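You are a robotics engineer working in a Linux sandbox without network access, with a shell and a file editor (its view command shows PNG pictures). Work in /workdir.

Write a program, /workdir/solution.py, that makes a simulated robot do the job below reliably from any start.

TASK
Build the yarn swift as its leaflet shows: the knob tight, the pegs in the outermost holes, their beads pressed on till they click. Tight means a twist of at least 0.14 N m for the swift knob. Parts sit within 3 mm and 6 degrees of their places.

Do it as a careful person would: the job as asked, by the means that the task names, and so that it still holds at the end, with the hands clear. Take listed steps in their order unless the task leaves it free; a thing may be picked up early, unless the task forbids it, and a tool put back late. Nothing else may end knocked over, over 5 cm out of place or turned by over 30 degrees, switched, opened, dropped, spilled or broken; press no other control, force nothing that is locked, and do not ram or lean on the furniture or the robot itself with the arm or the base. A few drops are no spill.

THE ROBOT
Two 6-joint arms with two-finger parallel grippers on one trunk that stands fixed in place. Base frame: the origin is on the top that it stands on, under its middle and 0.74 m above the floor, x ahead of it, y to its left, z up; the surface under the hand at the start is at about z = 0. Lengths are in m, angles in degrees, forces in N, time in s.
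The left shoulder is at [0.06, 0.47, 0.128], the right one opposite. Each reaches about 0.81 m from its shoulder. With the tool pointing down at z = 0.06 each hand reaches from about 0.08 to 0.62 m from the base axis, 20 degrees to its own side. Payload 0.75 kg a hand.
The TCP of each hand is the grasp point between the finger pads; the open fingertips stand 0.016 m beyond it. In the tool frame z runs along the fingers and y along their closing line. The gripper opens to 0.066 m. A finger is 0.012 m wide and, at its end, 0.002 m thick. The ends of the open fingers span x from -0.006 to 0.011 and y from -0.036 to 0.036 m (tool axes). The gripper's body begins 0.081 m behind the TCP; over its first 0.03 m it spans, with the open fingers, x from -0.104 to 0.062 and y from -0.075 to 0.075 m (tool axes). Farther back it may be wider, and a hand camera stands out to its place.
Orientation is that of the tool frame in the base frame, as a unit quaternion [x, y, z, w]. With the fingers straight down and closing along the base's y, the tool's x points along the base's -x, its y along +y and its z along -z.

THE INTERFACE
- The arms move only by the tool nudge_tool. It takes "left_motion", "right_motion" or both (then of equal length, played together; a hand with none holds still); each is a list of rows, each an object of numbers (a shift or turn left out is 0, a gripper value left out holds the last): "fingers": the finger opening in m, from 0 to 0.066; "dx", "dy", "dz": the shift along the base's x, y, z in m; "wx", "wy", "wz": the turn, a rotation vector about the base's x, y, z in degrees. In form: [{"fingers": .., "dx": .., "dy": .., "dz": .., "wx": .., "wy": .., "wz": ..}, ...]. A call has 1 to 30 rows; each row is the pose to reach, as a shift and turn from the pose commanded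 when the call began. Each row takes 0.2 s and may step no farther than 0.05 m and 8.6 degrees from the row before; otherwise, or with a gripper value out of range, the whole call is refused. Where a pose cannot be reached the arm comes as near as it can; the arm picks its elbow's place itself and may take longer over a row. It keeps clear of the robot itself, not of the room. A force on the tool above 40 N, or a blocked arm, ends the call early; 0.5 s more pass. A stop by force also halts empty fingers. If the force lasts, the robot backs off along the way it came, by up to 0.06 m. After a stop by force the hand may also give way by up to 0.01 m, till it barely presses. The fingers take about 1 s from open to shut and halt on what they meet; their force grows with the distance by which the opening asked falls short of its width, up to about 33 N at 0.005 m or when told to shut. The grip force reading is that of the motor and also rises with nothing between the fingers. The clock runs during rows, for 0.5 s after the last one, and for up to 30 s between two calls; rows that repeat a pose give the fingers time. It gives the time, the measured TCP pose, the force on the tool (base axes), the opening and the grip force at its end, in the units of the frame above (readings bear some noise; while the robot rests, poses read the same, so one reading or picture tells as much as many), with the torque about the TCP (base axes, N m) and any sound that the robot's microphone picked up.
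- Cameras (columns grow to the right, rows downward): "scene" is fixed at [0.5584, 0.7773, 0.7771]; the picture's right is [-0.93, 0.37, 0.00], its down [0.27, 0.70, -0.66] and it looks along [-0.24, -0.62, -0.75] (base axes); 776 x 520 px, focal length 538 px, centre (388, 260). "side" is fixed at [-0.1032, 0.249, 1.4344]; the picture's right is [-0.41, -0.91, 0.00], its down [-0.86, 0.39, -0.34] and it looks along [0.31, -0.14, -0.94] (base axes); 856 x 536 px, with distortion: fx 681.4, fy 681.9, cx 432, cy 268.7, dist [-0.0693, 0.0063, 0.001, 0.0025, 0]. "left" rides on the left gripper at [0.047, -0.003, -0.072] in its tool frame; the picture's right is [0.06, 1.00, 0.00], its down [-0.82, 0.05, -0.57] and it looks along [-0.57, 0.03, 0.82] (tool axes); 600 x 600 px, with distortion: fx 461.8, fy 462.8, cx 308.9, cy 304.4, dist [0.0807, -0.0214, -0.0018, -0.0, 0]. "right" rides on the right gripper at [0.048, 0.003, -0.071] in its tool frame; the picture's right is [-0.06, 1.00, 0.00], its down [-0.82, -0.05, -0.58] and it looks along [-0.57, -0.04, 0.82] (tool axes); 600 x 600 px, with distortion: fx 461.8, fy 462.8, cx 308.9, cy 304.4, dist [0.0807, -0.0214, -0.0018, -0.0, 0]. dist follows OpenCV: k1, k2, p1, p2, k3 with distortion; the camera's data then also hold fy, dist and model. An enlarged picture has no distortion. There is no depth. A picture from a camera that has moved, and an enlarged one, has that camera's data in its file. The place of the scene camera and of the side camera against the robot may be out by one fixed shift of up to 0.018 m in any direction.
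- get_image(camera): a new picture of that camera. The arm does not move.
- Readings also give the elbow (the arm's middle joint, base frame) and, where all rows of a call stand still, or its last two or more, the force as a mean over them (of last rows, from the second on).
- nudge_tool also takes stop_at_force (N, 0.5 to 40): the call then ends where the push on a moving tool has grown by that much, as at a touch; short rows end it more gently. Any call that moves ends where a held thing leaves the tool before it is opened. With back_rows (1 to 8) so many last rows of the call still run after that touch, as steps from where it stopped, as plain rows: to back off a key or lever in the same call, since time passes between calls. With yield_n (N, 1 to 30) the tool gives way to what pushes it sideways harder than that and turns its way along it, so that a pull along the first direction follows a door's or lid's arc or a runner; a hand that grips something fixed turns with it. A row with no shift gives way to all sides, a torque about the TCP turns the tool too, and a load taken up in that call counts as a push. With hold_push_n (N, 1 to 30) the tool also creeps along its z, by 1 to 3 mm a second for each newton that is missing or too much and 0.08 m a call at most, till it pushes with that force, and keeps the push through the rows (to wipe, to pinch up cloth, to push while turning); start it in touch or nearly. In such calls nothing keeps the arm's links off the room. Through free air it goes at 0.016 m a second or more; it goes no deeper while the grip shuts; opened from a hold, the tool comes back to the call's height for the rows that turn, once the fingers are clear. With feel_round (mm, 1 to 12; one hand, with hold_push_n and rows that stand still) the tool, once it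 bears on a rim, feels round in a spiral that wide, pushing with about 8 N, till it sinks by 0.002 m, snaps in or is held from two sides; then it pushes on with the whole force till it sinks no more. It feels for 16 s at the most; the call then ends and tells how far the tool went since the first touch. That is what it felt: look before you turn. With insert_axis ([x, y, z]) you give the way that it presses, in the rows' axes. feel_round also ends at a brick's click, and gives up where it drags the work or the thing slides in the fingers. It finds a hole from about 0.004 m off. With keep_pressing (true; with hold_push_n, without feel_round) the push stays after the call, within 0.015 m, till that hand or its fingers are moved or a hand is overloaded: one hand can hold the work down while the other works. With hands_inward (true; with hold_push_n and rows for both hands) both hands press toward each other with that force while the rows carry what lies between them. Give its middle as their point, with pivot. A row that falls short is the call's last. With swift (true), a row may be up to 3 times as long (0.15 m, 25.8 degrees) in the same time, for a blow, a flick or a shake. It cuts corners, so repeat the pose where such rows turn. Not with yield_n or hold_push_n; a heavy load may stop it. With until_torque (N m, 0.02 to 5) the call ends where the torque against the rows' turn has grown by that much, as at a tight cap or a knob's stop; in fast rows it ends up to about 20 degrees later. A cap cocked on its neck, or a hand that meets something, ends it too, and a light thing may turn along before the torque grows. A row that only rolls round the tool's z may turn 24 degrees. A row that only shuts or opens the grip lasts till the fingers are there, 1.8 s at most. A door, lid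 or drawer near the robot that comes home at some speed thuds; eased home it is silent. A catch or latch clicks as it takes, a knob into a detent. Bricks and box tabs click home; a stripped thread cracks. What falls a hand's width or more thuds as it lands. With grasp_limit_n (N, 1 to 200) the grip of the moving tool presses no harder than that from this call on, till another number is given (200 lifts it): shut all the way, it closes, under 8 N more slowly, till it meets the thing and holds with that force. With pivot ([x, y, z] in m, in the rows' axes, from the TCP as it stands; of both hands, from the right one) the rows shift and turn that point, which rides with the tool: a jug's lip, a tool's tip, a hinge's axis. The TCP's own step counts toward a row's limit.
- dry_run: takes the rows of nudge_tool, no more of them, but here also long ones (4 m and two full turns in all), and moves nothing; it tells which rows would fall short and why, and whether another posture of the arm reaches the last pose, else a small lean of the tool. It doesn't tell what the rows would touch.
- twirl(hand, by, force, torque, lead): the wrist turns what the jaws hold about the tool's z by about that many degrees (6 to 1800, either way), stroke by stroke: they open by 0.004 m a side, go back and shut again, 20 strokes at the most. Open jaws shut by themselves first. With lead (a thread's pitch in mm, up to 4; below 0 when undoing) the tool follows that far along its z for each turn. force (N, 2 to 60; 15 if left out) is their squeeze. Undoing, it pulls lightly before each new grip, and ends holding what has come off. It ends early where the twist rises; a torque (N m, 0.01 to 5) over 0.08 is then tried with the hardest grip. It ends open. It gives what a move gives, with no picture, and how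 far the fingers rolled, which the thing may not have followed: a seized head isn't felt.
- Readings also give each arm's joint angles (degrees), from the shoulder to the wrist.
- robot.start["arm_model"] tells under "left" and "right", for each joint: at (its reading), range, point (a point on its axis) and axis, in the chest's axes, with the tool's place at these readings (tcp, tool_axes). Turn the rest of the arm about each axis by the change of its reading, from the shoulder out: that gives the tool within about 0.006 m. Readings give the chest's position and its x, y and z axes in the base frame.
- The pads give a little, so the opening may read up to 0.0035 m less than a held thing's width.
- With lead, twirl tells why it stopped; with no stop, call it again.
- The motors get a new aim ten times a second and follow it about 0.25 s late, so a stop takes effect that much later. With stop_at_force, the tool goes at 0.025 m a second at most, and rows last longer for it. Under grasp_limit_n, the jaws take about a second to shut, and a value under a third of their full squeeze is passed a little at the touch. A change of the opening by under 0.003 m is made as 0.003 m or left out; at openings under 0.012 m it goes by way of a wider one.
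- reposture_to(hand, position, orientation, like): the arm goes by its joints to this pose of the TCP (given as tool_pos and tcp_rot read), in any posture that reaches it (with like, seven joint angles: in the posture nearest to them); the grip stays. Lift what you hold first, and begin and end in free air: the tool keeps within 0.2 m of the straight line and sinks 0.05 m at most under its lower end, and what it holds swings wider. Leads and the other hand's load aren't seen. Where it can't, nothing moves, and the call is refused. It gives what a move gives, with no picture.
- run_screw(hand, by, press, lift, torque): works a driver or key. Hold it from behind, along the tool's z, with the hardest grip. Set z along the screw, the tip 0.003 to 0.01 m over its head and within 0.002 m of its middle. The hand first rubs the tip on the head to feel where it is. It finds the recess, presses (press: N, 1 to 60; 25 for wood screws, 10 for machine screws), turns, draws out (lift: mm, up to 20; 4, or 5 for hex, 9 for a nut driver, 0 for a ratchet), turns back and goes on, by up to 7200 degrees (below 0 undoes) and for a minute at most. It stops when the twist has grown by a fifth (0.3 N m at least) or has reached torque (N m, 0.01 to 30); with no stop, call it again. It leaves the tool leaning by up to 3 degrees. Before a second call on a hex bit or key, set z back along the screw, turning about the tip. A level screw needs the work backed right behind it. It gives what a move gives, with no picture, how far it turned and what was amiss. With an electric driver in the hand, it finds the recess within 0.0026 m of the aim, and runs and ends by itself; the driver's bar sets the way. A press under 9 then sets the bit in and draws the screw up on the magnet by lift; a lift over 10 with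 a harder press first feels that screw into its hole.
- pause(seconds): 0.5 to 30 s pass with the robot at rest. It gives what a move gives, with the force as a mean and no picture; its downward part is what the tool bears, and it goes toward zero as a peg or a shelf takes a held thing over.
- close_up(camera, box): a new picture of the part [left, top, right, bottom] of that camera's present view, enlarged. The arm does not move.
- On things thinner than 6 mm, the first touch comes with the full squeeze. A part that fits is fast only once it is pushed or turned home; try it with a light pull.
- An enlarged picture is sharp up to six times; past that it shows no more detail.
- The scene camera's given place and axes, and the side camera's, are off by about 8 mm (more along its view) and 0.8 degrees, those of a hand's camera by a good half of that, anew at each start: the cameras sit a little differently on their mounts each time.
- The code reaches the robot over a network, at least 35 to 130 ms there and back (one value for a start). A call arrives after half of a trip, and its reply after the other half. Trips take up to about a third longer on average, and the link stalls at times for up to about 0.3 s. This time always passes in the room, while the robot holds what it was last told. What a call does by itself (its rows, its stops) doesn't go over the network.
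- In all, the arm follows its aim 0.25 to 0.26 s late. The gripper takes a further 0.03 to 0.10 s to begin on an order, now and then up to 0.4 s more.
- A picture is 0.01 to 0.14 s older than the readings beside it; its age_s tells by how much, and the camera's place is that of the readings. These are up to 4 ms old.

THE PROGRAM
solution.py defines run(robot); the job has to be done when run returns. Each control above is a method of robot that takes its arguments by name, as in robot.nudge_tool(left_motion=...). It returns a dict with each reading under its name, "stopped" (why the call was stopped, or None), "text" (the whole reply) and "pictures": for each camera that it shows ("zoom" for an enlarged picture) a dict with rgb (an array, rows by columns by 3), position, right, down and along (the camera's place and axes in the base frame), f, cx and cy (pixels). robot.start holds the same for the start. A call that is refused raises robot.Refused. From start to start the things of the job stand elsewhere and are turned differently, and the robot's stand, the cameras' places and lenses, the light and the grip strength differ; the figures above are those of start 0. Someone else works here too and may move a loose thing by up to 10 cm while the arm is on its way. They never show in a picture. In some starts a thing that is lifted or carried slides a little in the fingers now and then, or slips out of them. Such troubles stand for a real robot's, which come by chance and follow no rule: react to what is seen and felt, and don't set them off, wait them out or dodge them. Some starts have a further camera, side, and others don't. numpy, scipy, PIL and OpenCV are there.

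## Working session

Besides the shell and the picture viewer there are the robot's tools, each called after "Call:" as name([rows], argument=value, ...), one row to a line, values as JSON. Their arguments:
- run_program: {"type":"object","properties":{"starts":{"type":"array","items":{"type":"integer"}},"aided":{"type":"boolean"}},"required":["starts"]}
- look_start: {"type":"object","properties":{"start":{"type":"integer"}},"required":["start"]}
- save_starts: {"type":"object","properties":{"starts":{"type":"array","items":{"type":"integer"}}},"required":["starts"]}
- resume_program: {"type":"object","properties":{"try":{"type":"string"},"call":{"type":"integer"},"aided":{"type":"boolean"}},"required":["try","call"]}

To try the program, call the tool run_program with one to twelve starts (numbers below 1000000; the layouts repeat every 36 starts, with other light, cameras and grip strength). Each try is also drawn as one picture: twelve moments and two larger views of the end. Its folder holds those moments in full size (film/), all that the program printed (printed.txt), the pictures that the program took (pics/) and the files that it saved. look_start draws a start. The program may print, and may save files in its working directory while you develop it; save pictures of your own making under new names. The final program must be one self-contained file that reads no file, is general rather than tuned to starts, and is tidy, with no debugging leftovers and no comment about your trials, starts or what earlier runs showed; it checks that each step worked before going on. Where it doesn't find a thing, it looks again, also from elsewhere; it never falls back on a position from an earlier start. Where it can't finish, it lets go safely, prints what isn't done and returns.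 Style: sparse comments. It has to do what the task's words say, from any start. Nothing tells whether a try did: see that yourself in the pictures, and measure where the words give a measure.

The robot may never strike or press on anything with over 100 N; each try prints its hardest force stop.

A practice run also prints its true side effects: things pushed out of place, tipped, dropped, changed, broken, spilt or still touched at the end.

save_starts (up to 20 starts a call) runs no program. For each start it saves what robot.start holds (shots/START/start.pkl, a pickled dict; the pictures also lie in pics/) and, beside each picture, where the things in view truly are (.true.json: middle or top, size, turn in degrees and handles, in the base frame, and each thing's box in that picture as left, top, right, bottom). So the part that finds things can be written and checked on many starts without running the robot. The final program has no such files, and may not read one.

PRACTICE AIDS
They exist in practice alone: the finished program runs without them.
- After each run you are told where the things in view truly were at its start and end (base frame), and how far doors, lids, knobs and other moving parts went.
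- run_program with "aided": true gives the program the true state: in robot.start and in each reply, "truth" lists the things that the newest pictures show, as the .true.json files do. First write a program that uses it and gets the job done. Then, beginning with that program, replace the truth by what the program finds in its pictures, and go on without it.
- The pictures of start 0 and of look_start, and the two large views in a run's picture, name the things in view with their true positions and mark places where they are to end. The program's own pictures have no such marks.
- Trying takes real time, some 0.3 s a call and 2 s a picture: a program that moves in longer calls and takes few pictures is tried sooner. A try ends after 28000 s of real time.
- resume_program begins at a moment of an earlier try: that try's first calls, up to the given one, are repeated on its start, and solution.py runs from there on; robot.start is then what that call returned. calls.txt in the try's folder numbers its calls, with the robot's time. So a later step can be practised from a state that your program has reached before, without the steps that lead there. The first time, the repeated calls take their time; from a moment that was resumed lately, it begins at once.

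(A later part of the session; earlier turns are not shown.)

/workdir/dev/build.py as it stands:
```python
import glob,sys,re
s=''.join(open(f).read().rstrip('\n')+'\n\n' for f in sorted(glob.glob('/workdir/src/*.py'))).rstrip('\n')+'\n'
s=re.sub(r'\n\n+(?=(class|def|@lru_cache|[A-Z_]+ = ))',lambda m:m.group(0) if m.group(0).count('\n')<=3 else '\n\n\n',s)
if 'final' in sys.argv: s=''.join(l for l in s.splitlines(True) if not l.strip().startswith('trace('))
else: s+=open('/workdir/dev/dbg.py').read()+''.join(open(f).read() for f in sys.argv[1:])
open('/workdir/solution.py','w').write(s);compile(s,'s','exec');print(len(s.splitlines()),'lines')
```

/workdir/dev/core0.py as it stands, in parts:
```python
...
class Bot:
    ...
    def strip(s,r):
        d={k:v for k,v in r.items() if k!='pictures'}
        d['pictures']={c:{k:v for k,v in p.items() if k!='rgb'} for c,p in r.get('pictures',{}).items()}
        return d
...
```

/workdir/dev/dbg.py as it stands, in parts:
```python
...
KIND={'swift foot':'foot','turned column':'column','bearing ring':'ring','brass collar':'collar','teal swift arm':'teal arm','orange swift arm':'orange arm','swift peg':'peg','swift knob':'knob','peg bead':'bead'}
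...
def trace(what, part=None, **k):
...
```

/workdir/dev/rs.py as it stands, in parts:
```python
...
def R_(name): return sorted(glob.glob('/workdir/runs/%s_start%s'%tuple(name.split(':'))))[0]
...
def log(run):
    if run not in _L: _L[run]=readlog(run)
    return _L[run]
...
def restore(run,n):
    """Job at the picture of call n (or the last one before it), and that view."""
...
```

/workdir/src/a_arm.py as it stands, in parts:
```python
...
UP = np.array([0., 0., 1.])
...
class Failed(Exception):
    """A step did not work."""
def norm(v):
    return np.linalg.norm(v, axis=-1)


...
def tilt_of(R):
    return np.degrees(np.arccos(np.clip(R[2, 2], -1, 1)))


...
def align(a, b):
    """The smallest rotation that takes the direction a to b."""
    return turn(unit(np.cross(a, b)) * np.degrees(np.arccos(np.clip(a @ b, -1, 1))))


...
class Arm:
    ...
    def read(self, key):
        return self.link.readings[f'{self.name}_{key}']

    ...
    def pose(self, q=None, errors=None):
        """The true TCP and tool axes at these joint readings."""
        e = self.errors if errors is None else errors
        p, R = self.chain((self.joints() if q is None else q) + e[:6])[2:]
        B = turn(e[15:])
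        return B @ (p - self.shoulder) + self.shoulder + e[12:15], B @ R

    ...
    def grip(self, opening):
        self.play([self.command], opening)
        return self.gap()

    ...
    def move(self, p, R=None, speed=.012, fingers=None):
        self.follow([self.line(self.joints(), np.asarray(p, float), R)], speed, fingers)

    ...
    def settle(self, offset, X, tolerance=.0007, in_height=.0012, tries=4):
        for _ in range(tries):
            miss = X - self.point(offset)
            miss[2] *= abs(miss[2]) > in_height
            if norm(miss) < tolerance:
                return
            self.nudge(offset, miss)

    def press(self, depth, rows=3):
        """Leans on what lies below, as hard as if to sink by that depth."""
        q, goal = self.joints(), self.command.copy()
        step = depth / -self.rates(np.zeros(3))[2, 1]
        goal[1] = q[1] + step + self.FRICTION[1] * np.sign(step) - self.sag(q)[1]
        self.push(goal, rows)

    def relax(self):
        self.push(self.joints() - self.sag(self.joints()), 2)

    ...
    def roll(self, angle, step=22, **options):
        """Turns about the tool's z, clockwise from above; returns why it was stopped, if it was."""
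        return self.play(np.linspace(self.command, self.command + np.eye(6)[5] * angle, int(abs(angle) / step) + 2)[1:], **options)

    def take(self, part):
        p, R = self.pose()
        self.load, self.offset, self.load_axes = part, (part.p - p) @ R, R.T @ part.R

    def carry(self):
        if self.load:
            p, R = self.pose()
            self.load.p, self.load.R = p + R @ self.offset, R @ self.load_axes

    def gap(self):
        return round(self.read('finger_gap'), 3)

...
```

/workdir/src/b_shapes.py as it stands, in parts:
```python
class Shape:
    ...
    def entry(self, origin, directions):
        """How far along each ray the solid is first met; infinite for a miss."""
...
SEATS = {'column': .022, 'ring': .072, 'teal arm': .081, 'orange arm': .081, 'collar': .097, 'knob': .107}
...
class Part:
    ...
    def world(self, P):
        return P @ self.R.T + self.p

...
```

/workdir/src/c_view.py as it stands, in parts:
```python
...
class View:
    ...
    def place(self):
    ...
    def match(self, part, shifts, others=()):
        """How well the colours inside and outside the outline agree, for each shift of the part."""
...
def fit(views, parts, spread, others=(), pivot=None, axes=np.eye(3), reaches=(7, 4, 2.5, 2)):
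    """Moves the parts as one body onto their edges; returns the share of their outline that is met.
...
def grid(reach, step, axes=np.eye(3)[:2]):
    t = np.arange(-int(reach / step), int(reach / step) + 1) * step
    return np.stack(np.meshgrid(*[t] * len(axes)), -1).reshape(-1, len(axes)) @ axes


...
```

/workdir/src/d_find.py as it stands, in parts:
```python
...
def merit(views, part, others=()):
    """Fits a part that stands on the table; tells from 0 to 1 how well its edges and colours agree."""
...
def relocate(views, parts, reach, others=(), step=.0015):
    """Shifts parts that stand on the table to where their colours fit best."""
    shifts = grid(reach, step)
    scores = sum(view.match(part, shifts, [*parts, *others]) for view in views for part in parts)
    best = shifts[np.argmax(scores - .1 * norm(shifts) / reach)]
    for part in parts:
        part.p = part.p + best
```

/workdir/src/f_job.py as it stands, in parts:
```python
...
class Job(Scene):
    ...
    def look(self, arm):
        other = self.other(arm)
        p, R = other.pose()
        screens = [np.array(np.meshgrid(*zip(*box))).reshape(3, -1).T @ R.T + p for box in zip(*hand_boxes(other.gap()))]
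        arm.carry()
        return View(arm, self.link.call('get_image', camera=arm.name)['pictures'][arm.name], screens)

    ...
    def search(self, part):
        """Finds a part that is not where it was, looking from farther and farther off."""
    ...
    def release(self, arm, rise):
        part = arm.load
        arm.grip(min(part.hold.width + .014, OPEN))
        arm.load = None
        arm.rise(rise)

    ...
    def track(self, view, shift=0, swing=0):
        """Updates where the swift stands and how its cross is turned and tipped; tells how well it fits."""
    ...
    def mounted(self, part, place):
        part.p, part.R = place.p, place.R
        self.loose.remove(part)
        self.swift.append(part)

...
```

```bash
cd /workdir && sed -n '/confirm column/,$p' runs/027_start1/trace.txt | cut -c1-200 | grep -v '^ ' | head -120; echo; sed -n '/confirm ring/,$p' runs/027_start10/trace.txt | cut -c1-200 | grep -v '^ ' | head -24
```

```text
61 99s confirm column [406.3,-76.1,0.0] err[0.3,1.9,0.0] tilt0/0.0 score=0.68
65 104s over column [406.3,-76.1,0.0] r g61.5 F[-5.6,-6.5,-1.0] cost0.4 pitch0 miss=[-0.8,-0.3,-0.5]
67 105s load column [407.0,-73.7,1.2] err[1.3,2.0,0.2] tilt2/1.0 r g37.1 F[-5.0,-7.5,-0.2] off[-1.4,0.9,16.2] met=0.65
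70 110s load column [250.5,7.6,131.6] err[1.0,1.8,0.6] tilt1/1.2 r g37.1 F[6.6,16.3,2.7] off[-1.9,0.5,19.4] met=0.72
70 110s track foot [252.1,8.1,0.0] err[0.1,2.1,0.0] tilt0/0.0 met=0.94
72 112s aim column [250.5,7.6,131.6] r g37.1 F[-0.5,-2.9,-1.2] miss=[0.2,-0.5,4.4] X=[252.1,8.1,117.7]
73 114s in column [250.5,7.6,131.6] r g37.1 F[-1.5,-1.4,2.5] miss=[0.4,0.5,-5.6]
74 115s lower column [250.5,7.6,131.6] r g37.1 F[2.2,7.6,11.4] miss=[0.5,0.9,72.4]
80 124s lower column [250.5,7.6,131.6] r g37.1 F[-0.2,2.8,3.7] miss=[-0.3,-0.2,31.2]
81 125s lower column [250.5,7.6,131.6] r g37.1 F[0.8,1.3,3.2] miss=[-0.0,-0.4,-2.6]
85 130s track foot [252.1,8.1,0.0] err[0.1,2.1,0.0] tilt0/0.0 met=0.80
85 130s seated column [252.1,8.1,22.0] err[1.1,2.1,0.0] tilt0/0.0 met0.87 d[-0.3,-0.3,1.1] match0.94
87 133s confirm ring [287.6,-282.0,0.0] err[-0.4,2.0,-0.5] tilt0/0.0 score=0.88
89 136s over ring [287.6,-282.0,0.0] r g62.2 F[-2.9,-2.1,2.4] cost0.6 pitch0 miss=[-0.3,0.3,-0.5]
91 137s load ring [287.4,-282.4,0.7] err[-0.6,1.6,0.2] tilt0/0.3 r g38.4 F[-3.0,-3.6,2.1] off[2.6,0.3,16.2] met=0.88
94 142s load ring [251.9,8.4,140.7] err[0.9,1.4,0.2] tilt0/0.3 r g38.4 F[-5.2,-15.1,-3.6] off[2.8,0.6,15.9] met=0.85
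94 142s track foot [251.9,8.1,0.0] err[-0.1,2.1,0.0] tilt0/0.0 met=0.83
99 147s aim ring [251.9,8.4,140.7] r g38.4 F[-1.0,-2.9,-0.7] miss=[-0.7,-0.5,5.4] X=[251.9,8.1,117.7]
100 149s in ring [251.9,8.4,140.7] r g38.4 F[-3.9,-10.9,-2.7] miss=[-0.2,-0.5,-4.0]
101 150s lower ring [251.9,8.4,140.7] r g38.4 F[5.2,15.6,0.7] miss=[0.4,-0.5,21.9]
102 152s lower ring [251.9,8.4,140.7] r g38.4 F[0.7,2.5,8.8] miss=[-0.1,0.1,0.6]
106 155s track foot [251.8,8.0,0.0] err[-0.2,2.0,0.0] tilt0/0.0 met=0.72
106 155s seated ring [251.8,8.0,72.0] err[0.8,2.0,-0.5] tilt0/0.0 met0.86 d[-0.5,-0.2,1.2] match0.98
109 162s confirm teal arm [297.1,136.5,0.0] err[1.1,2.5,0.0] tilt0/0.0 score=0.90
112 166s over teal arm [297.1,136.5,0.0] l g50.0 F[-0.9,3.0,-0.5] cost0.7 pitch0 miss=[0.7,0.3,0.1]
114 167s load teal arm [297.2,135.6,-0.1] err[1.2,2.6,-0.1] tilt0/0.3 l g27.5 F[1.8,-1.5,0.6] off[2.8,-0.4,17.7] met=0.92
117 172s load teal arm [251.4,7.7,139.0] err[0.4,2.7,-1.0] tilt0/0.3 l g27.5 F[1.3,-1.2,2.6] off[2.5,-0.4,18.3] met=0.93
117 172s track foot [251.1,9.1,0.0] err[-0.9,3.1,0.0] tilt0/0.0 met=0.85
119 174s aim teal arm [251.4,7.7,139.0] l g27.5 F[-4.0,8.4,-3.4] miss=[-0.0,0.0,2.9] X=[251.1,9.1,117.7]
120 176s in teal arm [251.4,7.7,139.0] l g27.5 F[-0.6,0.4,1.2] miss=[0.4,-0.5,-2.5]
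121 177s lower teal arm [251.4,7.7,139.0] l g27.5 F[4.3,-9.7,7.5] miss=[0.2,-0.4,24.8]
126 184s lower teal arm [251.4,7.7,139.0] l g27.5 F[3.8,-7.5,10.3] miss=[0.2,-0.7,-1.0]
130 188s track foot [251.4,8.8,0.0] err[-0.6,2.8,0.0] tilt0/0.0 yaw-35.1 tilt0.2 (145,0) met=0.97
130 188s seated teal arm [250.9,8.6,81.1] err[-0.1,2.6,0.1] tilt0/0.2 met0.97 d[-0.0,0.0,0.1] match0.93
132 191s confirm orange arm [155.4,298.8,0.0] err[2.4,2.8,0.0] tilt0/0.0 score=0.81
137 197s over orange arm [155.4,298.8,0.0] l g49.6 F[-1.7,-0.1,0.2] cost0.7 pitch0 miss=[0.2,-1.2,-0.6]
139 198s load orange arm [154.4,298.7,0.4] err[2.4,3.7,0.4] tilt0/0.2 l g27.5 F[-1.2,1.0,0.9] off[4.2,-0.3,20.8] met=0.84
142 205s load orange arm [252.5,7.5,138.9] err[0.4,2.5,-1.1] tilt0/0.3 l g27.5 F[2.3,-6.7,2.4] off[3.9,0.6,21.1] met=0.83
142 205s track foot [251.6,8.3,0.0] err[-0.4,2.3,0.0] tilt0/0.0 yaw-35.2 tilt0.2 (145,0) met=0.92
143 206s aim orange arm [252.5,7.5,138.9] l g27.5 F[5.8,-12.2,2.2] miss=[-0.2,-0.2,3.5] X=[251.6,8.3,117.7]
144 208s in orange arm [252.5,7.5,138.9] l g27.5 F[0.2,0.6,1.8] miss=[-1.5,0.7,-5.4]
145 209s lower orange arm [252.5,7.5,138.9] l g27.5 F[4.9,-12.3,5.0] miss=[0.3,0.1,1.0]
149 212s track foot [252.2,9.0,0.0] err[0.2,3.0,0.0] tilt0/0.0 yaw-35.2 tilt0.7 (145,0) met=0.94
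149 212s seated orange arm [251.6,8.7,80.9] err[0.6,2.6,-0.1] tilt0/0.5 met0.98 d[0.2,0.2,0.1] match0.88
152 220s confirm collar [252.4,-227.4,0.0] err[-0.6,1.6,-0.5] tilt0/0.0 score=0.83
155 223s over collar [252.4,-227.4,0.0] r g46.2 F[0.6,0.8,-0.5] cost0.5 pitch0 miss=[0.2,0.1,-0.6]
157 224s load collar [251.1,-226.8,1.8] err[-1.5,1.3,1.3] tilt0/5.4 r g22.4 F[-2.0,-0.6,0.6] off[3.0,0.8,15.1] met=0.77
160 230s load collar [249.4,10.8,139.4] err[0.4,1.8,1.9] tilt5/0.4 r g22.4 F[1.1,0.7,3.6] off[1.9,0.3,15.1] met=0.83
160 230s track foot [252.3,8.4,0.0] err[0.3,2.4,0.0] tilt0/0.0 yaw-35.0 tilt0.4 (145,0) met=0.91
165 236s aim collar [249.4,10.8,139.4] r g22.4 F[-0.5,-3.1,-1.0] miss=[-0.6,0.2,2.2] X=[252.3,8.4,117.7]
167 239s in collar [249.4,10.8,139.4] r g22.4 F[0.2,-2.3,1.8] miss=[-0.4,-0.3,-5.3]
168 240s lower collar [249.4,10.8,139.4] r g22.4 F[1.2,3.0,10.7] miss=[-0.3,-0.4,11.9]
173 247s lower collar [249.4,10.8,139.4] r g22.4 F[0.9,4.9,12.8] miss=[-0.0,-0.4,2.0]
177 250s track foot [252.4,8.6,0.0] err[0.4,2.6,0.0] tilt0/0.0 yaw-35.1 tilt0.4 (145,0) met=0.92
177 250s seated collar [252.4,8.6,97.0] err[0.4,2.6,-0.5] tilt0/0.0 met0.89 d[-0.1,-0.2,0.5] match0.88
179 254s confirm knob [158.5,-199.8,0.0] err[-0.5,2.2,0.0] tilt0/0.0 score=0.46
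181 256s over knob [158.5,-199.8,0.0] r g55.4 F[-2.0,-3.2,2.2] cost0.6 pitch0 miss=[-0.5,-0.7,-0.5]
183 258s load knob [157.7,-199.4,1.0] err[-0.1,1.7,1.0] tilt0/1.4 r g32.0 F[-1.4,-3.5,1.8] off[-0.6,0.9,17.4] met=0.53
187 267s load knob [251.0,10.8,137.5] err[1.0,2.6,1.5] tilt2/1.5 r g31.3 F[5.4,13.6,2.5] off[-0.5,-1.0,17.8] met=0.56
187 267s track foot [251.8,8.3,0.0] err[-0.2,2.3,0.0] tilt0/0.0 yaw-35.1 tilt0.5 (145,0) met=0.88
188 268s aim knob [251.0,10.8,137.5] r g31.3 F[0.2,0.7,3.0] miss=[-0.2,-0.5,5.2] X=[251.8,8.3,117.7]
190 271s in knob [251.0,10.8,137.5] r g31.3 F[-4.1,-10.4,-2.9] miss=[0.6,-0.0,-2.6]
192 279s stroke knob [251.0,10.8,137.5] r g31.3 F[1.2,-1.9,3.0] T0.10 q6 161.6 [252.9,9.0,129.7] stopped=None
195 283s knob knob [252.2,8.9,113.9] err[0.2,2.9,0.9] tilt0/0.0 r g50.3 F[-3.3,-6.7,-1.9] met=0.44
200 294s stroke knob [252.2,8.9,113.9] r g31.3 F[4.4,10.6,0.3] T0.13 q6 161.3 [253.4,9.5,131.6] stopped=None
203 299s knob knob [253.0,9.8,113.2] err[1.0,2.8,1.2] tilt0/0.0 r g50.3 F[2.6,8.2,-0.4] met=0.46
206 307s stroke knob [253.0,9.8,113.2] r g31.6 F[-4.6,-12.3,0.1] T0.11 q6 161.4 [253.8,10.0,134.3] stopped=None
209 312s knob knob [253.0,9.9,112.1] err[1.0,2.9,1.1] tilt0/0.0 r g49.6 F[-4.8,-11.1,-3.4] met=0.48
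213 321s stroke knob [253.0,9.9,112.1] r g31.3 F[-3.0,-11.1,-0.3] T0.16 q6 161.8 [252.9,9.5,129.5] stopped=None
216 326s knob knob [252.6,10.3,111.1] err[0.6,3.3,1.1] tilt0/0.0 r g50.3 F[-0.7,-1.9,-1.0] met=0.42
219 336s stroke knob [252.6,10.3,111.1] r g31.6 F[1.6,7.2,0.3] T0.14 q6 161.4 [249.1,15.7,131.4] stopped=None
222 341s knob knob [252.4,10.8,111.8] err[4.4,-2.2,2.8] tilt0/0.0 r g49.6 F[0.0,2.2,0.3] met=0.11
225 348s stroke knob [252.4,10.8,111.8] r g31.3 F[3.8,12.2,4.5] T0.14 q6 161.4 [249.5,11.9,127.5] stopped=None
228 353s knob knob [252.4,11.1,112.2] err[4.4,0.1,4.2] tilt0/0.0 r g50.3 F[2.2,6.3,0.6] met=0.16
232 ['roll', 'screw', 'stack', 'build']  stopped in row 19 (right hand): the torque grew by the amount asked; the commanded pose is now the m
232 362s stroke knob [252.4,11.1,112.2] r g31.6 F[0.0,0.9,0.3] T-0.38 q6 85.7 [247.6,13.8,131.2] stopped=stopped in row 19 (right hand): the torque grew by the amoun
233 363s tight knob [252.4,11.1,112.2] r g31.6 F[-2.2,-6.9,0.7] T0.31 q6 85.8 [247.5,13.7,131.2]
234 364s tight knob [252.4,11.1,112.2] r g31.6 F[1.9,3.8,1.4] T0.34 q6 87.9 [247.5,13.9,131.2]
235 366s tight knob [252.4,11.1,112.2] r g31.6 F[-3.0,-7.8,0.5] T0.39 q6 89.7 [247.6,13.9,131.2]
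236 367s tight knob [252.4,11.1,112.2] r g31.6 F[1.3,-2.0,0.2] T0.61 q6 91.6 [247.3,13.9,131.2]
241 376s confirm peg [410.3,-209.3,9.0] err[-1.7,1.7,-0.5] tilt0/0.0 score=0.08
243 378s found peg [411.5,-209.4,9.0] err[-0.5,1.6,-0.5] tilt0/0.0 score=0.50
245 381s confirm peg [410.0,-208.2,9.0] err[-2.0,2.8,-0.5] tilt0/0.0 score=0.07
247 383s found peg [411.1,-209.5,9.0] err[-0.9,1.5,-0.5] tilt0/0.0 score=0.50
249 386s confirm peg [410.3,-209.4,9.0] err[-1.7,1.6,-0.5] tilt0/0.0 score=0.09
251 388s found peg [411.2,-209.6,9.0] err[-0.8,1.4,-0.5] tilt0/0.0 score=0.47
253 391s confirm peg [410.0,-208.3,9.0] err[-2.0,2.7,-0.5] tilt0/0.0 score=0.09
255 393s found peg [411.3,-209.6,9.0] err[-0.7,1.4,-0.5] tilt0/0.0 score=0.45
257 396s confirm peg [410.4,-209.5,9.0] err[-1.6,1.5,-0.5] tilt0/0.0 score=0.09
259 398s found peg [411.4,-209.6,9.0] err[-0.6,1.4,-0.5] tilt0/0.0 score=0.43
Traceback (most recent call last):
<run_path>.Failed: the peg keeps moving


149 223s confirm ring [279.5,-260.0,0.0] err[-2.5,-1.0,-0.5] tilt0/0.0 score=0.89
151 226s over ring [279.5,-260.0,0.0] r g61.6 F[-2.1,-1.7,3.5] cost0.4 pitch0 miss=[-0.2,-0.0,0.2]
153 228s load ring [278.5,-259.2,0.4] err[-2.5,-1.2,-0.1] tilt0/0.3 r g38.2 F[-1.1,-2.3,1.6] off[1.1,1.2,16.4] met=0.90
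156 233s load ring [260.6,15.0,136.8] err[-1.7,-2.9,-0.8] tilt1/11.9 r g38.2 F[-8.1,-18.7,-5.7] off[-0.1,0.7,18.1] met=0.67
156 233s track foot [261.7,14.1,0.0] err[-1.3,-2.9,0.0] tilt0/0.0 met=0.86
161 239s aim ring [260.6,15.0,136.8] r g37.8 F[7.3,18.1,2.3] miss=[0.3,0.1,0.0] X=[261.7,14.1,117.7]
165 246s in ring [260.6,15.0,136.8] r g37.8 F[-1.6,-5.5,4.0] miss=[-1.0,-2.4,-7.8]
166 247s lower ring [260.6,15.0,136.8] r g37.8 F[4.4,9.4,15.2] miss=[-0.9,-2.4,37.2]
172 255s lower ring [260.6,15.0,136.8] r g37.8 F[-6.4,-18.2,12.5] miss=[-0.7,-1.9,36.6]
178 264s lower ring [260.6,15.0,136.8] r g37.8 F[2.9,7.6,20.4] miss=[-0.6,-1.6,36.3]
184 272s lower ring [260.6,15.0,136.8] r g37.8 F[-7.4,-19.0,10.1] miss=[-0.3,-1.6,36.4]
190 281s lower ring [260.6,15.0,136.8] r g37.8 F[-3.7,-9.4,14.1] miss=[-0.2,-1.4,36.4]
196 290s lower ring [260.6,15.0,136.8] r g37.8 F[3.2,5.8,19.8] miss=[-0.2,-1.1,36.4]
202 298s lower ring [260.6,15.0,136.8] r g37.8 F[4.2,9.7,17.7] miss=[0.2,-1.0,36.9]
208 307s lower ring [260.6,15.0,136.8] r g37.8 F[-3.4,-9.4,12.0] miss=[0.3,-0.9,36.6]
214 315s lower ring [260.6,15.0,136.8] r g37.8 F[-5.8,-13.9,12.4] miss=[0.3,-0.6,36.4]
220 324s lower ring [260.6,15.0,136.8] r g37.8 F[-6.3,-16.8,11.1] miss=[0.3,-0.8,36.7]
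226 332s lower ring [260.6,15.0,136.8] r g37.8 F[3.8,9.2,20.6] miss=[0.3,-0.2,36.1]
232 341s lower ring [260.6,15.0,136.8] r g37.8 F[-1.8,-3.9,14.6] miss=[0.2,-0.5,36.6]
Traceback (most recent call last):
<run_path>.Failed: the ring sticks
```

```bash
cd /workdir/dev && python3 rs.py 027:10 156 027:1 157 195 222 228 241 243 s600
```

```text
(no output)
```

View /workdir/view/m.png

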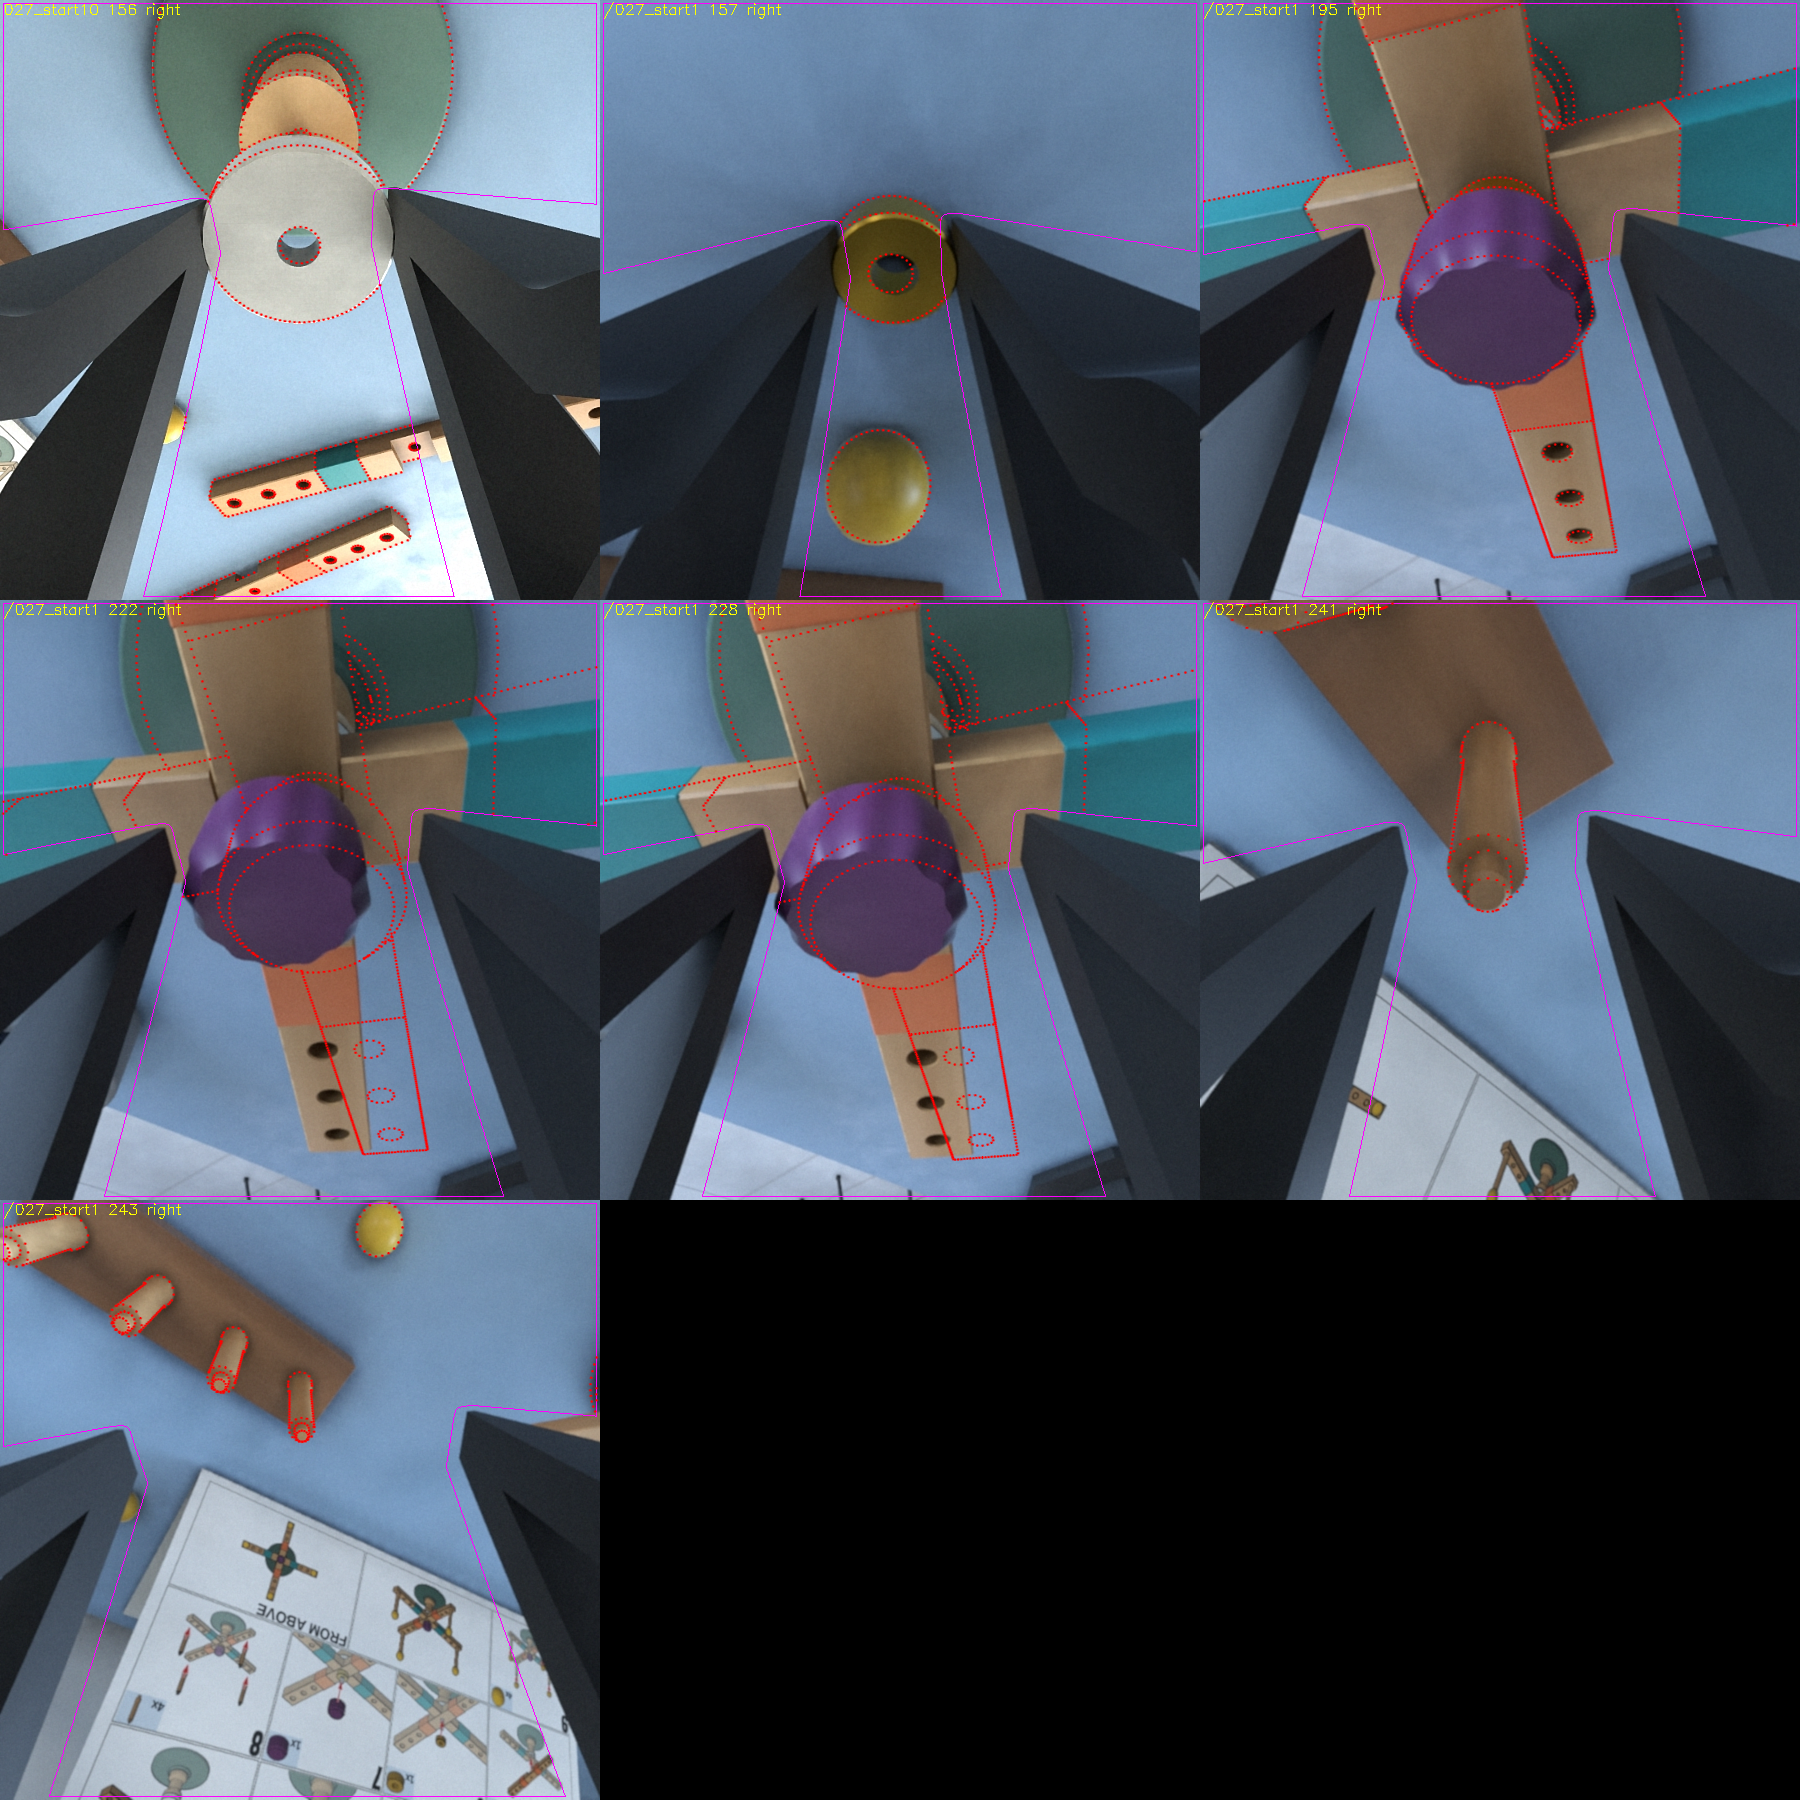

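```bash
cd /workdir/dev && cat > h1.py <<'EOF'
from rs import *
import copy
def tr(v,part):
    c=part.world(UP*part.shape.height/2);t=min([t for t in v.truth if KIND.get(t['name'])==part.kind],key=lambda t:norm(t['centre']-c));return t
def variants(view,part):
    arm=view.arm;p,R=arm.pose();out=[]
    piv=p+R[:,2]*part.hold.bite;k=part.kind!='bead'
    a=copy.copy(part);m=fit([view],[a],np.r_[.002,.001,.002,np.array([1,2,part.is_bar])*k],(),piv,R,(4,3,2,2));out.append((m,a))
    a=copy.copy(part);shifts=grid(.008,.001,R.T[::2]);a.p=a.p+shifts[np.argmax(view.match(a,shifts)-10*norm(shifts))]
    b=copy.copy(a)
    fit([view],[a],[.003,.001,.003,0,0,part.is_bar],(),piv,R,(12,8,5));m=fit([view],[a],np.r_[.002,.001,.002,np.array([1,2,part.is_bar])*k],(),piv,R,(4,3,2,2));out.append((m,a))
    m=fit([view],[b],np.r_[.003,.001,.003,np.array([1.5,3,part.is_bar])*k],(),piv,R,(14,9,6,4,3,2));out.append((m,b))
    return out
for name in sys.argv[1:]:
    run=R_(name)
    for l in log(run)[1:]:
        d=l[2]
        if d['pictures'] and 'state' in d:
            J,v=restore(run,d['n']);part=v.arm.load
            if part is None: continue
            t=tr(v,part);s='%s %3d %-6s T%2d'%(name,d['n'],part.kind[:6],t['tilt'])
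            for m,a in variants(v,part): s+=' | %.2f t%4.1f %s'%(m,tilt_of(a.R),' '.join('%4.1f'%x for x in (a.world(UP*a.shape.height/2)-t['centre'])*1000))
            print(s)
EOF
OMP_NUM_THREADS=1 python3 h1.py 027:1 027:3 027:23 027:10
```

```text
027:1  53 knob   T 0 | 0.53 t 1.1 -0.6  1.2  0.8 | 0.48 t 1.1 -0.6  1.3  0.7 | 0.53 t 1.2 -0.6  1.2  0.8
027:1  67 column T 2 | 0.11 t 0.6  0.5  0.3 -1.0 | 0.38 t 0.2  0.7  2.1  1.5 | 0.65 t 1.0  1.3  2.0  0.2
027:1  70 column T 1 | 0.24 t 1.4  1.0  1.3  3.7 | 0.72 t 1.2  1.0  1.8  0.6 | 0.72 t 1.2  1.0  1.8  0.6
027:1  91 ring   T 0 | 0.88 t 0.4 -0.6  1.6  0.2 | 0.88 t 0.4 -0.6  1.6  0.2 | 0.88 t 0.3 -0.6  1.6  0.2
027:1  94 ring   T 0 | 0.85 t 0.3  0.9  1.4  0.2 | 0.85 t 0.3  0.9  1.4  0.2 | 0.85 t 0.3  0.9  1.4  0.2
027:1 114 teal a T 0 | 0.75 t 0.9  2.1  2.8 -1.4 | 0.94 t 0.2  1.2  2.6 -0.1 | 0.92 t 0.3  1.2  2.6 -0.1
027:1 117 teal a T 0 | 0.94 t 0.3  0.4  2.7 -1.0 | 0.93 t 0.3  0.4  2.7 -1.0 | 0.93 t 0.3  0.4  2.7 -1.0
027:1 139 orange T 0 | 0.84 t 0.2  2.4  3.7  0.4 | 0.83 t 0.2  2.4  3.7  0.5 | 0.84 t 0.2  2.4  3.7  0.4
027:1 142 orange T 0 | 0.69 t 0.6 -0.5  1.8 -2.6 | 0.82 t 0.2  0.4  2.5 -1.1 | 0.83 t 0.3  0.4  2.5 -1.1
027:1 157 collar T 0 | 0.82 t 0.1 -1.1  1.3  0.3 | 0.80 t 0.1 -1.1  1.3  0.3 | 0.77 t 5.4 -1.5  1.3  1.3
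027:1 160 collar T 5 | 0.72 t 4.7  0.6  2.1  1.0 | 0.82 t 0.3  0.5  1.8  1.9 | 0.83 t 0.4  0.4  1.8  1.9
027:1 183 knob   T 0 | 0.39 t 0.6  0.3  1.6  0.2 | 0.53 t 1.2 -0.1  1.7  1.0 | 0.53 t 1.4 -0.1  1.7  1.0
027:1 187 knob   T 2 | 0.57 t 1.1  1.0  2.6  1.6 | 0.55 t 0.9  1.1  2.7  1.7 | 0.56 t 1.5  1.0  2.6  1.5
027:3  52 column T 0 | 0.64 t 0.8 -2.6 -1.7  0.3 | 0.80 t 0.2 -2.7 -2.0  0.4 | 0.81 t 0.2 -2.7 -2.0  0.4
027:3  65 collar T 0 | 0.82 t 0.3 -3.4 -2.7  0.4 | 0.81 t 0.4 -3.4 -2.7  0.4 | 0.81 t 0.4 -3.4 -2.7  0.4
027:3  79 bead   T 0 | 0.92 t 0.0 -3.8 -3.1  1.3 | 0.92 t 0.0 -3.8 -3.1  1.4 | 0.92 t 0.0 -3.8 -3.1  1.3
027:3 108 column T 0 | 0.78 t 0.3 -2.9 -1.7  0.0 | 0.80 t 0.3 -2.9 -1.7  0.0 | 0.81 t 0.4 -2.9 -1.7  0.0
027:3 111 column T 0 | 0.82 t 0.3 -3.3 -2.2  0.8 | 0.83 t 0.3 -3.3 -2.2  0.8 | 0.82 t 0.3 -3.3 -2.2  0.8
027:3 130 ring   T 0 | 0.88 t 0.2 -4.0 -1.8  0.4 | 0.88 t 0.2 -4.0 -1.8  0.4 | 0.88 t 0.2 -4.0 -1.8  0.4
027:3 134 ring   T 1 | 0.78 t 3.9 -3.6 -2.2  1.5 | 0.86 t 1.0 -3.6 -2.0  0.7 | 0.87 t 1.0 -3.6 -2.0  0.8
027:3 155 teal a T 0 | 0.86 t 0.3 -3.0 -1.3 -0.2 | 0.87 t 0.3 -3.0 -1.3 -0.2 | 0.86 t 0.4 -3.0 -1.3 -0.2
027:3 158 teal a T 0 | 0.88 t 0.3 -3.5 -1.5 -0.6 | 0.88 t 0.3 -3.5 -1.5 -0.6 | 0.88 t 0.3 -3.5 -1.5 -0.6
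027:3 176 orange T 0 | 0.82 t 0.1 -1.1 -1.5 -0.3 | 0.82 t 0.1 -1.1 -1.5 -0.3 | 0.83 t 0.1 -1.1 -1.5 -0.3
027:3 179 orange T 0 | 0.67 t 0.2 -5.7 -5.3 -1.0 | 0.86 t 0.3 -4.1 -1.8 -1.0 | 0.87 t 0.3 -4.1 -1.7 -1.0
027:3 206 collar T 0 | 0.80 t 0.5 -3.4 -2.2 -0.0 | 0.80 t 0.5 -3.4 -2.2  0.0 | 0.80 t 0.6 -3.4 -2.2  0.0
027:3 209 collar T 0 | 0.73 t 0.2 -3.2 -2.1  0.9 | 0.75 t 0.3 -3.2 -2.1  0.9 | 0.80 t 5.4 -3.3 -2.2  1.7
027:3 232 knob   T 0 | 0.42 t 2.0 -4.1 -3.4 -0.0 | 0.43 t 1.6 -4.5 -3.2  0.9 | 0.45 t 3.3 -4.1 -3.4 -0.1
027:3 236 knob   T 4 | 0.31 t 0.1 -3.3 -1.5  1.0 | 0.48 t 0.5 -4.0 -1.4  0.8 | 0.47 t 0.5 -4.0 -1.4  0.7
027:23  50 bead   T 0 | 0.90 t 0.0 -2.8  3.0  1.0 | 0.90 t 0.0 -2.8  3.0  1.0 | 0.87 t 0.0 -2.7  3.0  1.0
027:23  64 bead   T 0 | 1.00 t 0.0 -2.2  0.9  1.5 | 1.00 t 0.0 -2.2  0.9  1.5 | 1.00 t 0.0 -2.2  0.9  1.5
027:23  93 column T 0 | 0.82 t 0.1 -2.0  1.8  0.4 | 0.82 t 0.1 -2.0  1.8  0.4 | 0.82 t 0.1 -2.0  1.8  0.4
027:23  96 column T 0 | 0.82 t 0.4 -2.6  1.8 -0.1 | 0.81 t 0.4 -2.6  1.8 -0.1 | 0.82 t 0.4 -2.6  1.8 -0.1
027:23 119 ring   T 0 | 0.89 t 0.1 -2.4  1.3  0.1 | 0.89 t 0.1 -2.4  1.3  0.1 | 0.89 t 0.1 -2.4  1.3  0.1
027:23 122 ring   T 0 | 0.80 t 0.6 -2.3  1.8  0.3 | 0.80 t 0.6 -2.3  1.8  0.3 | 0.51 t11.3 -2.3  1.9 -1.9
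027:23 153 teal a T 0 | 0.87 t 0.2 -1.3  1.4 -0.1 | 0.92 t 0.4 -1.8  1.4  0.1 | 0.92 t 0.4 -1.8  1.4  0.1
027:23 156 teal a T 0 | 0.92 t 0.4 -2.6  1.3  0.1 | 0.92 t 0.4 -2.6  1.3  0.1 | 0.92 t 0.4 -2.6  1.3  0.1
027:23 176 orange T 0 | 0.94 t 0.5 -1.6  1.8  0.0 | 0.94 t 0.5 -1.6  1.8  0.0 | 0.94 t 0.5 -1.6  1.8  0.0
027:23 179 orange T 0 | 0.88 t 0.4 -2.4  2.2  0.5 | 0.91 t 0.3 -2.4  2.2  0.5 | 0.89 t 0.3 -2.4  2.2  0.5
027:23 199 collar T 0 | 0.80 t 0.6 -1.6  0.7  0.7 | 0.81 t 0.6 -1.6  0.7  0.7 | 0.80 t 0.7 -1.6  0.7  0.7
027:23 202 collar T 0 | 0.81 t 5.3 -2.8  0.5  1.4 | 0.75 t 0.6 -2.7  0.6  0.8 | 0.85 t 5.5 -2.8  0.5  1.5
027:23 226 knob   T 0 | 0.48 t 1.7 -2.4  0.7  1.1 | 0.48 t 1.6 -2.4  0.7  1.2 | 0.39 t 3.2 -2.1  0.7  0.7
027:23 230 knob   T 3 | 0.52 t 0.1 -1.8  1.4  0.7 | 0.53 t 0.1 -1.8  1.4  0.8 | 0.55 t 1.2 -1.8  1.5  0.6
027:10  52 column T 0 | 0.80 t 0.2 -1.4 -1.5  0.7 | 0.81 t 0.3 -1.5 -1.5  0.7 | 0.80 t 0.3 -1.5 -1.5  0.7
027:10  65 knob   T 0 | 0.39 t 0.9 -1.7 -1.7  1.1 | 0.42 t 1.2 -1.8 -1.4  1.0 | 0.46 t 2.1 -1.6 -1.4  0.7
027:10  79 bead   T 0 | 0.40 t 0.0  0.2 -4.6 -1.3 | 0.93 t 0.0 -1.7 -4.8  1.4 | 0.90 t 0.0 -1.7 -4.8  1.4
027:10  94 bead   T 0 | 0.29 t 0.0 -1.0 -4.6 -0.4 | 0.97 t 0.0 -2.4 -3.2  2.6 | 0.97 t 0.0 -2.4 -3.2  2.5
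027:10 126 column T 0 | 0.81 t 0.1 -2.3 -0.8  0.4 | 0.81 t 0.1 -2.3 -0.8  0.4 | 0.81 t 0.1 -2.3 -0.8  0.3
027:10 129 column T 0 | 0.77 t 0.2 -2.2 -3.4  1.3 | 0.62 t 0.4 -2.6 -4.1  3.5 | 0.62 t 0.4 -2.6 -4.1  3.5
027:10 153 ring   T 0 | 0.90 t 0.4 -2.5 -1.2 -0.1 | 0.90 t 0.4 -2.5 -1.2 -0.1 | 0.90 t 0.3 -2.5 -1.2 -0.1
027:10 156 ring   T 1 | 0.89 t 0.5 -1.7 -3.0  1.4 | 0.89 t 0.4 -1.7 -3.0  1.4 | 0.67 t11.9 -1.7 -2.9 -0.8
```

```bash
cd /workdir && cat > dev/ed.py <<'EOF'
A,B,C,D,E,F=['/workdir/src/'+n for n in ('a_arm.py','b_shapes.py','c_view.py','d_find.py','e_plan.py','f_job.py')]
def sub(f,a,b,n=1):
    s=open(f).read();assert s.count(a)>=1,(f,a);open(f,'w').write(s.replace(a,b,n))
def method(f,name,text,indent='    '):
    """replace (or with empty text delete) a whole def"""
    import re
    s=open(f).read();m=re.search(r'^%sdef %s\(.*?(?=^%s(def |@|class )|^\S|\Z)'%(indent,name,indent),s,re.S|re.M) if indent else re.search(r'^def %s\(.*?\n(?=^\S|\Z)'%name,s,re.S|re.M)
    assert m,name
    tail=m.group(0)[len(m.group(0).rstrip('\n')):]
    open(f,'w').write(s[:m.start()]+(text.strip('\n')+tail if text else '')+s[m.end():])
EOF
python3 - <<'EOF'
import sys;sys.path.insert(0,'dev')
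from ed import *
method(F,'check_load','''
    def check_load(self, view):
        """Measures how the load lies in the fingers now."""
        arm = view.arm
        part, (p, R) = arm.load, arm.pose()
        if arm.gap() < part.hold.width - .006:
            raise Failed(f'the {part.kind} has slipped out')
        shifts, pads = grid(.008, .001, R.T[::2]), p + R[:, 2] * part.hold.bite
        slid = shifts[np.argmax(view.match(part, shifts) - 10 * norm(shifts))]
        long, guesses = part.is_bar or part.shape.height > .04, []
        for shift, lean, reaches in (0, 0, ()), (slid, 0, (12, 8, 5)), (slid, 3 * (part.kind != 'bead'), (14, 9, 6, 4)):
            guess = Part(part.kind, part.p + shift, part.R)
            fit([view], [guess], [.003, .001, .003, lean / 2, lean, part.is_bar], (), pads, R, reaches)
            met = fit([view], [guess], [.002, .001, .002, long, 2 * long, part.is_bar], (), pads, R, (4, 3, 2, 2))
            guesses.append((met - .03 * lean, guess))
        met, guess = max(guesses, key=lambda entry: entry[0])
        part.p, part.R = guess.p, guess.R
        arm.take(part)
        trace('load', part, arm=arm, met=met)
        return met
''')
method(F,'confirm','''
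    def confirm(self, view, part):
        """Whether the view shows the part about where it was; updates its place."""
        others, was = self.loose + self.swift, (part.p, part.R)
        if part.kind == 'peg':
            score = fit([view], [part], [.002, .002, 0, 0, 0, 0], others, reaches=(9, 6, 4, 3, 2)) - .2
        else:
            relocate([view], [part], .009, others)
            score = merit([view], part, others)
        trace('confirm', part, score=score)
        if score < .3:
            part.p, part.R = was
        return score >= .3
''')
method(F,'screw','''
    def screw(self, arm):
        """Turns the engaged knob home, stroke by stroke."""
        knob = arm.load
        arm.press(.004)
        for stroke in range(14):
            stopped = arm.roll(162 - arm.command[5], 14, until_torque=.12)
            trace('stroke', knob, arm=arm, stopped=stopped)
            if stopped:
                self.link.adrift.discard(arm.name)
                break
            arm.carry()
            arm.grip(.05)
            if arm.load:
                arm.load = None
                self.mounted(knob, Part('knob', self.foot.p + knob.p[2] * UP))
            arm.roll(-160 - arm.command[5])
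            view = self.look(arm)
            self.track(view, .009, 6)
            met = fit([view], [knob], [0, 0, .001, 0, 0, 0])
            trace('knob', knob, met=met, arm=arm)
            offset, R = UP * (knob.hold.height + knob.hold.bite), arm.pose()[1]
            R = align(R[:, 2], -UP) @ R
            arm.move(knob.p - R @ offset, R)
            arm.settle(offset, knob.p, .0006, .002)
            arm.grip(0)
        for _ in range(4):
            arm.roll(2, 1)
            trace('tight', knob, arm=arm)
        arm.relax()
        knob.p = self.foot.p + SEATS['knob'] * UP
        arm.load = knob
        self.release(arm, .04)
''')
EOF
python3 dev/build.py; grep -h "stroke\|tight\| knob knob" runs/027_start3/trace.txt runs/027_start23/trace.txt | cut -c1-150
```

```text
1715 lines
245 383s stroke knob [264.9,0.5,138.7] r g31.5 F[1.2,2.7,4.5] T0.13 q6 161.1 [268.2,1.7,129.6] stopped=None
248 388s knob knob [267.1,0.8,114.4] err[-2.9,-1.2,1.4] tilt0/0.0 r g50.5 F[-2.1,-4.8,-0.3] met=0.43
254 400s stroke knob [267.1,0.8,114.4] r g31.5 F[-1.4,-2.1,-0.7] T0.16 q6 161.4 [268.0,0.6,132.0] stopped=None
257 404s knob knob [266.9,0.3,113.4] err[-3.1,-1.7,1.4] tilt0/0.0 r g49.6 F[-2.3,-5.9,-4.1] met=0.44
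263 417s stroke knob [266.9,0.3,113.4] r g31.7 F[-3.9,-9.9,-0.3] T0.14 q6 161.5 [268.1,-0.4,133.3] stopped=None
266 422s knob knob [266.8,0.6,112.2] err[-3.2,-1.4,1.2] tilt0/0.0 r g49.8 F[3.1,7.5,1.8] met=0.41
272 435s stroke knob [266.8,0.6,112.2] r g31.5 F[-7.2,-13.2,-1.4] T0.10 q6 161.3 [267.8,0.6,129.5] stopped=None
275 440s knob knob [266.3,0.7,111.0] err[-3.7,-1.3,1.0] tilt0/0.0 r g49.6 F[-1.0,-1.6,-0.2] met=0.41
281 452s stroke knob [266.3,0.7,111.0] r g31.5 F[4.0,7.8,2.9] T0.15 q6 161.2 [267.6,0.6,128.7] stopped=None
284 457s knob knob [266.6,0.9,110.0] err[-3.4,-1.1,1.0] tilt0/0.0 r g49.6 F[-2.4,-4.8,-1.7] met=0.40
290 470s stroke knob [266.6,0.9,110.0] r g31.5 F[3.3,8.3,0.3] T0.14 q6 161.4 [266.9,1.7,127.9] stopped=None
293 475s knob knob [266.0,0.9,110.8] err[-1.0,-1.1,2.8] tilt0/0.0 r g49.8 F[5.5,10.5,0.8] met=0.20
296 485s stroke knob [266.0,0.9,110.8] r g31.7 F[-0.1,1.5,1.2] T-0.39 q6 79.3 [258.1,4.4,127.1] stopped=stopped in row 19 (right hand): the torque gre
297 486s tight knob [266.0,0.9,110.8] r g31.5 F[2.2,4.0,1.1] T0.41 q6 79.6 [258.1,4.4,127.2]
298 487s tight knob [266.0,0.9,110.8] r g31.5 F[-1.0,-3.3,0.4] T0.30 q6 81.4 [258.2,4.5,127.1]
299 488s tight knob [266.0,0.9,110.8] r g31.5 F[2.1,3.1,0.8] T0.40 q6 83.3 [258.4,4.5,127.0]
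300 490s tight knob [266.0,0.9,110.8] r g31.5 F[2.6,3.7,2.3] T0.41 q6 85.6 [259.2,4.5,127.2]
236 349s stroke knob [240.2,9.3,145.6] r g31.3 F[0.5,-0.6,5.3] T0.13 q6 161.4 [240.3,7.1,129.0] stopped=None
239 354s knob knob [241.5,8.0,114.3] err[-1.5,2.0,1.3] tilt0/0.0 r g50.2 F[-2.1,-5.1,0.5] met=0.42
245 366s stroke knob [241.5,8.0,114.3] r g31.3 F[-2.0,-4.9,-2.1] T0.17 q6 161.5 [241.5,8.2,131.6] stopped=None
248 371s knob knob [242.6,7.9,113.1] err[-1.4,1.9,1.1] tilt0/0.0 r g50.5 F[-0.1,-1.3,-3.4] met=0.43
253 382s stroke knob [242.6,7.9,113.1] r g31.3 F[-0.9,-1.5,-0.1] T0.14 q6 161.3 [240.0,10.1,131.3] stopped=None
256 386s knob knob [240.9,9.4,112.2] err[-2.1,1.4,1.2] tilt0/0.0 r g50.5 F[3.1,8.2,1.9] met=0.44
262 400s stroke knob [240.9,9.4,112.2] r g31.6 F[0.5,5.8,-0.1] T0.14 q6 161.3 [237.6,12.5,130.5] stopped=None
265 404s knob knob [239.2,10.6,111.4] err[-0.8,1.6,1.4] tilt0/0.0 r g49.6 F[2.3,6.0,0.9] met=0.31
271 417s stroke knob [239.2,10.6,111.4] r g32.9 F[0.1,1.8,-0.1] T0.14 q6 161.3 [236.9,12.2,129.0] stopped=None
274 422s knob knob [238.1,11.7,109.8] err[-0.9,1.7,0.8] tilt0/0.0 r g49.9 F[5.8,12.5,1.2] met=0.43
280 436s stroke knob [238.1,11.7,109.8] r g31.3 F[-0.7,4.5,0.8] T0.15 q6 161.4 [231.4,17.4,126.8] stopped=None
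283 441s knob knob [237.6,12.5,109.1] err[4.6,0.5,1.1] tilt0/0.0 r g50.5 F[1.7,3.4,-0.4] met=0.06
287 453s stroke knob [237.6,12.5,109.1] r g31.3 F[-1.2,-0.1,0.4] T-0.31 q6 110.9 [231.8,17.2,125.6] stopped=stopped in row 20 (right hand): the torque
288 454s tight knob [237.6,12.5,109.1] r g31.3 F[-2.0,-7.7,0.1] T0.30 q6 110.9 [231.8,17.2,125.6]
289 455s tight knob [237.6,12.5,109.1] r g31.3 F[-1.5,-6.8,-0.6] T0.39 q6 113.0 [231.9,17.3,125.6]
290 456s tight knob [237.6,12.5,109.1] r g31.3 F[1.3,2.8,2.0] T0.36 q6 115.1 [232.0,17.5,125.6]
291 457s tight knob [237.6,12.5,109.1] r g31.3 F[2.9,6.1,3.2] T0.37 q6 117.3 [232.1,17.6,125.6]
```

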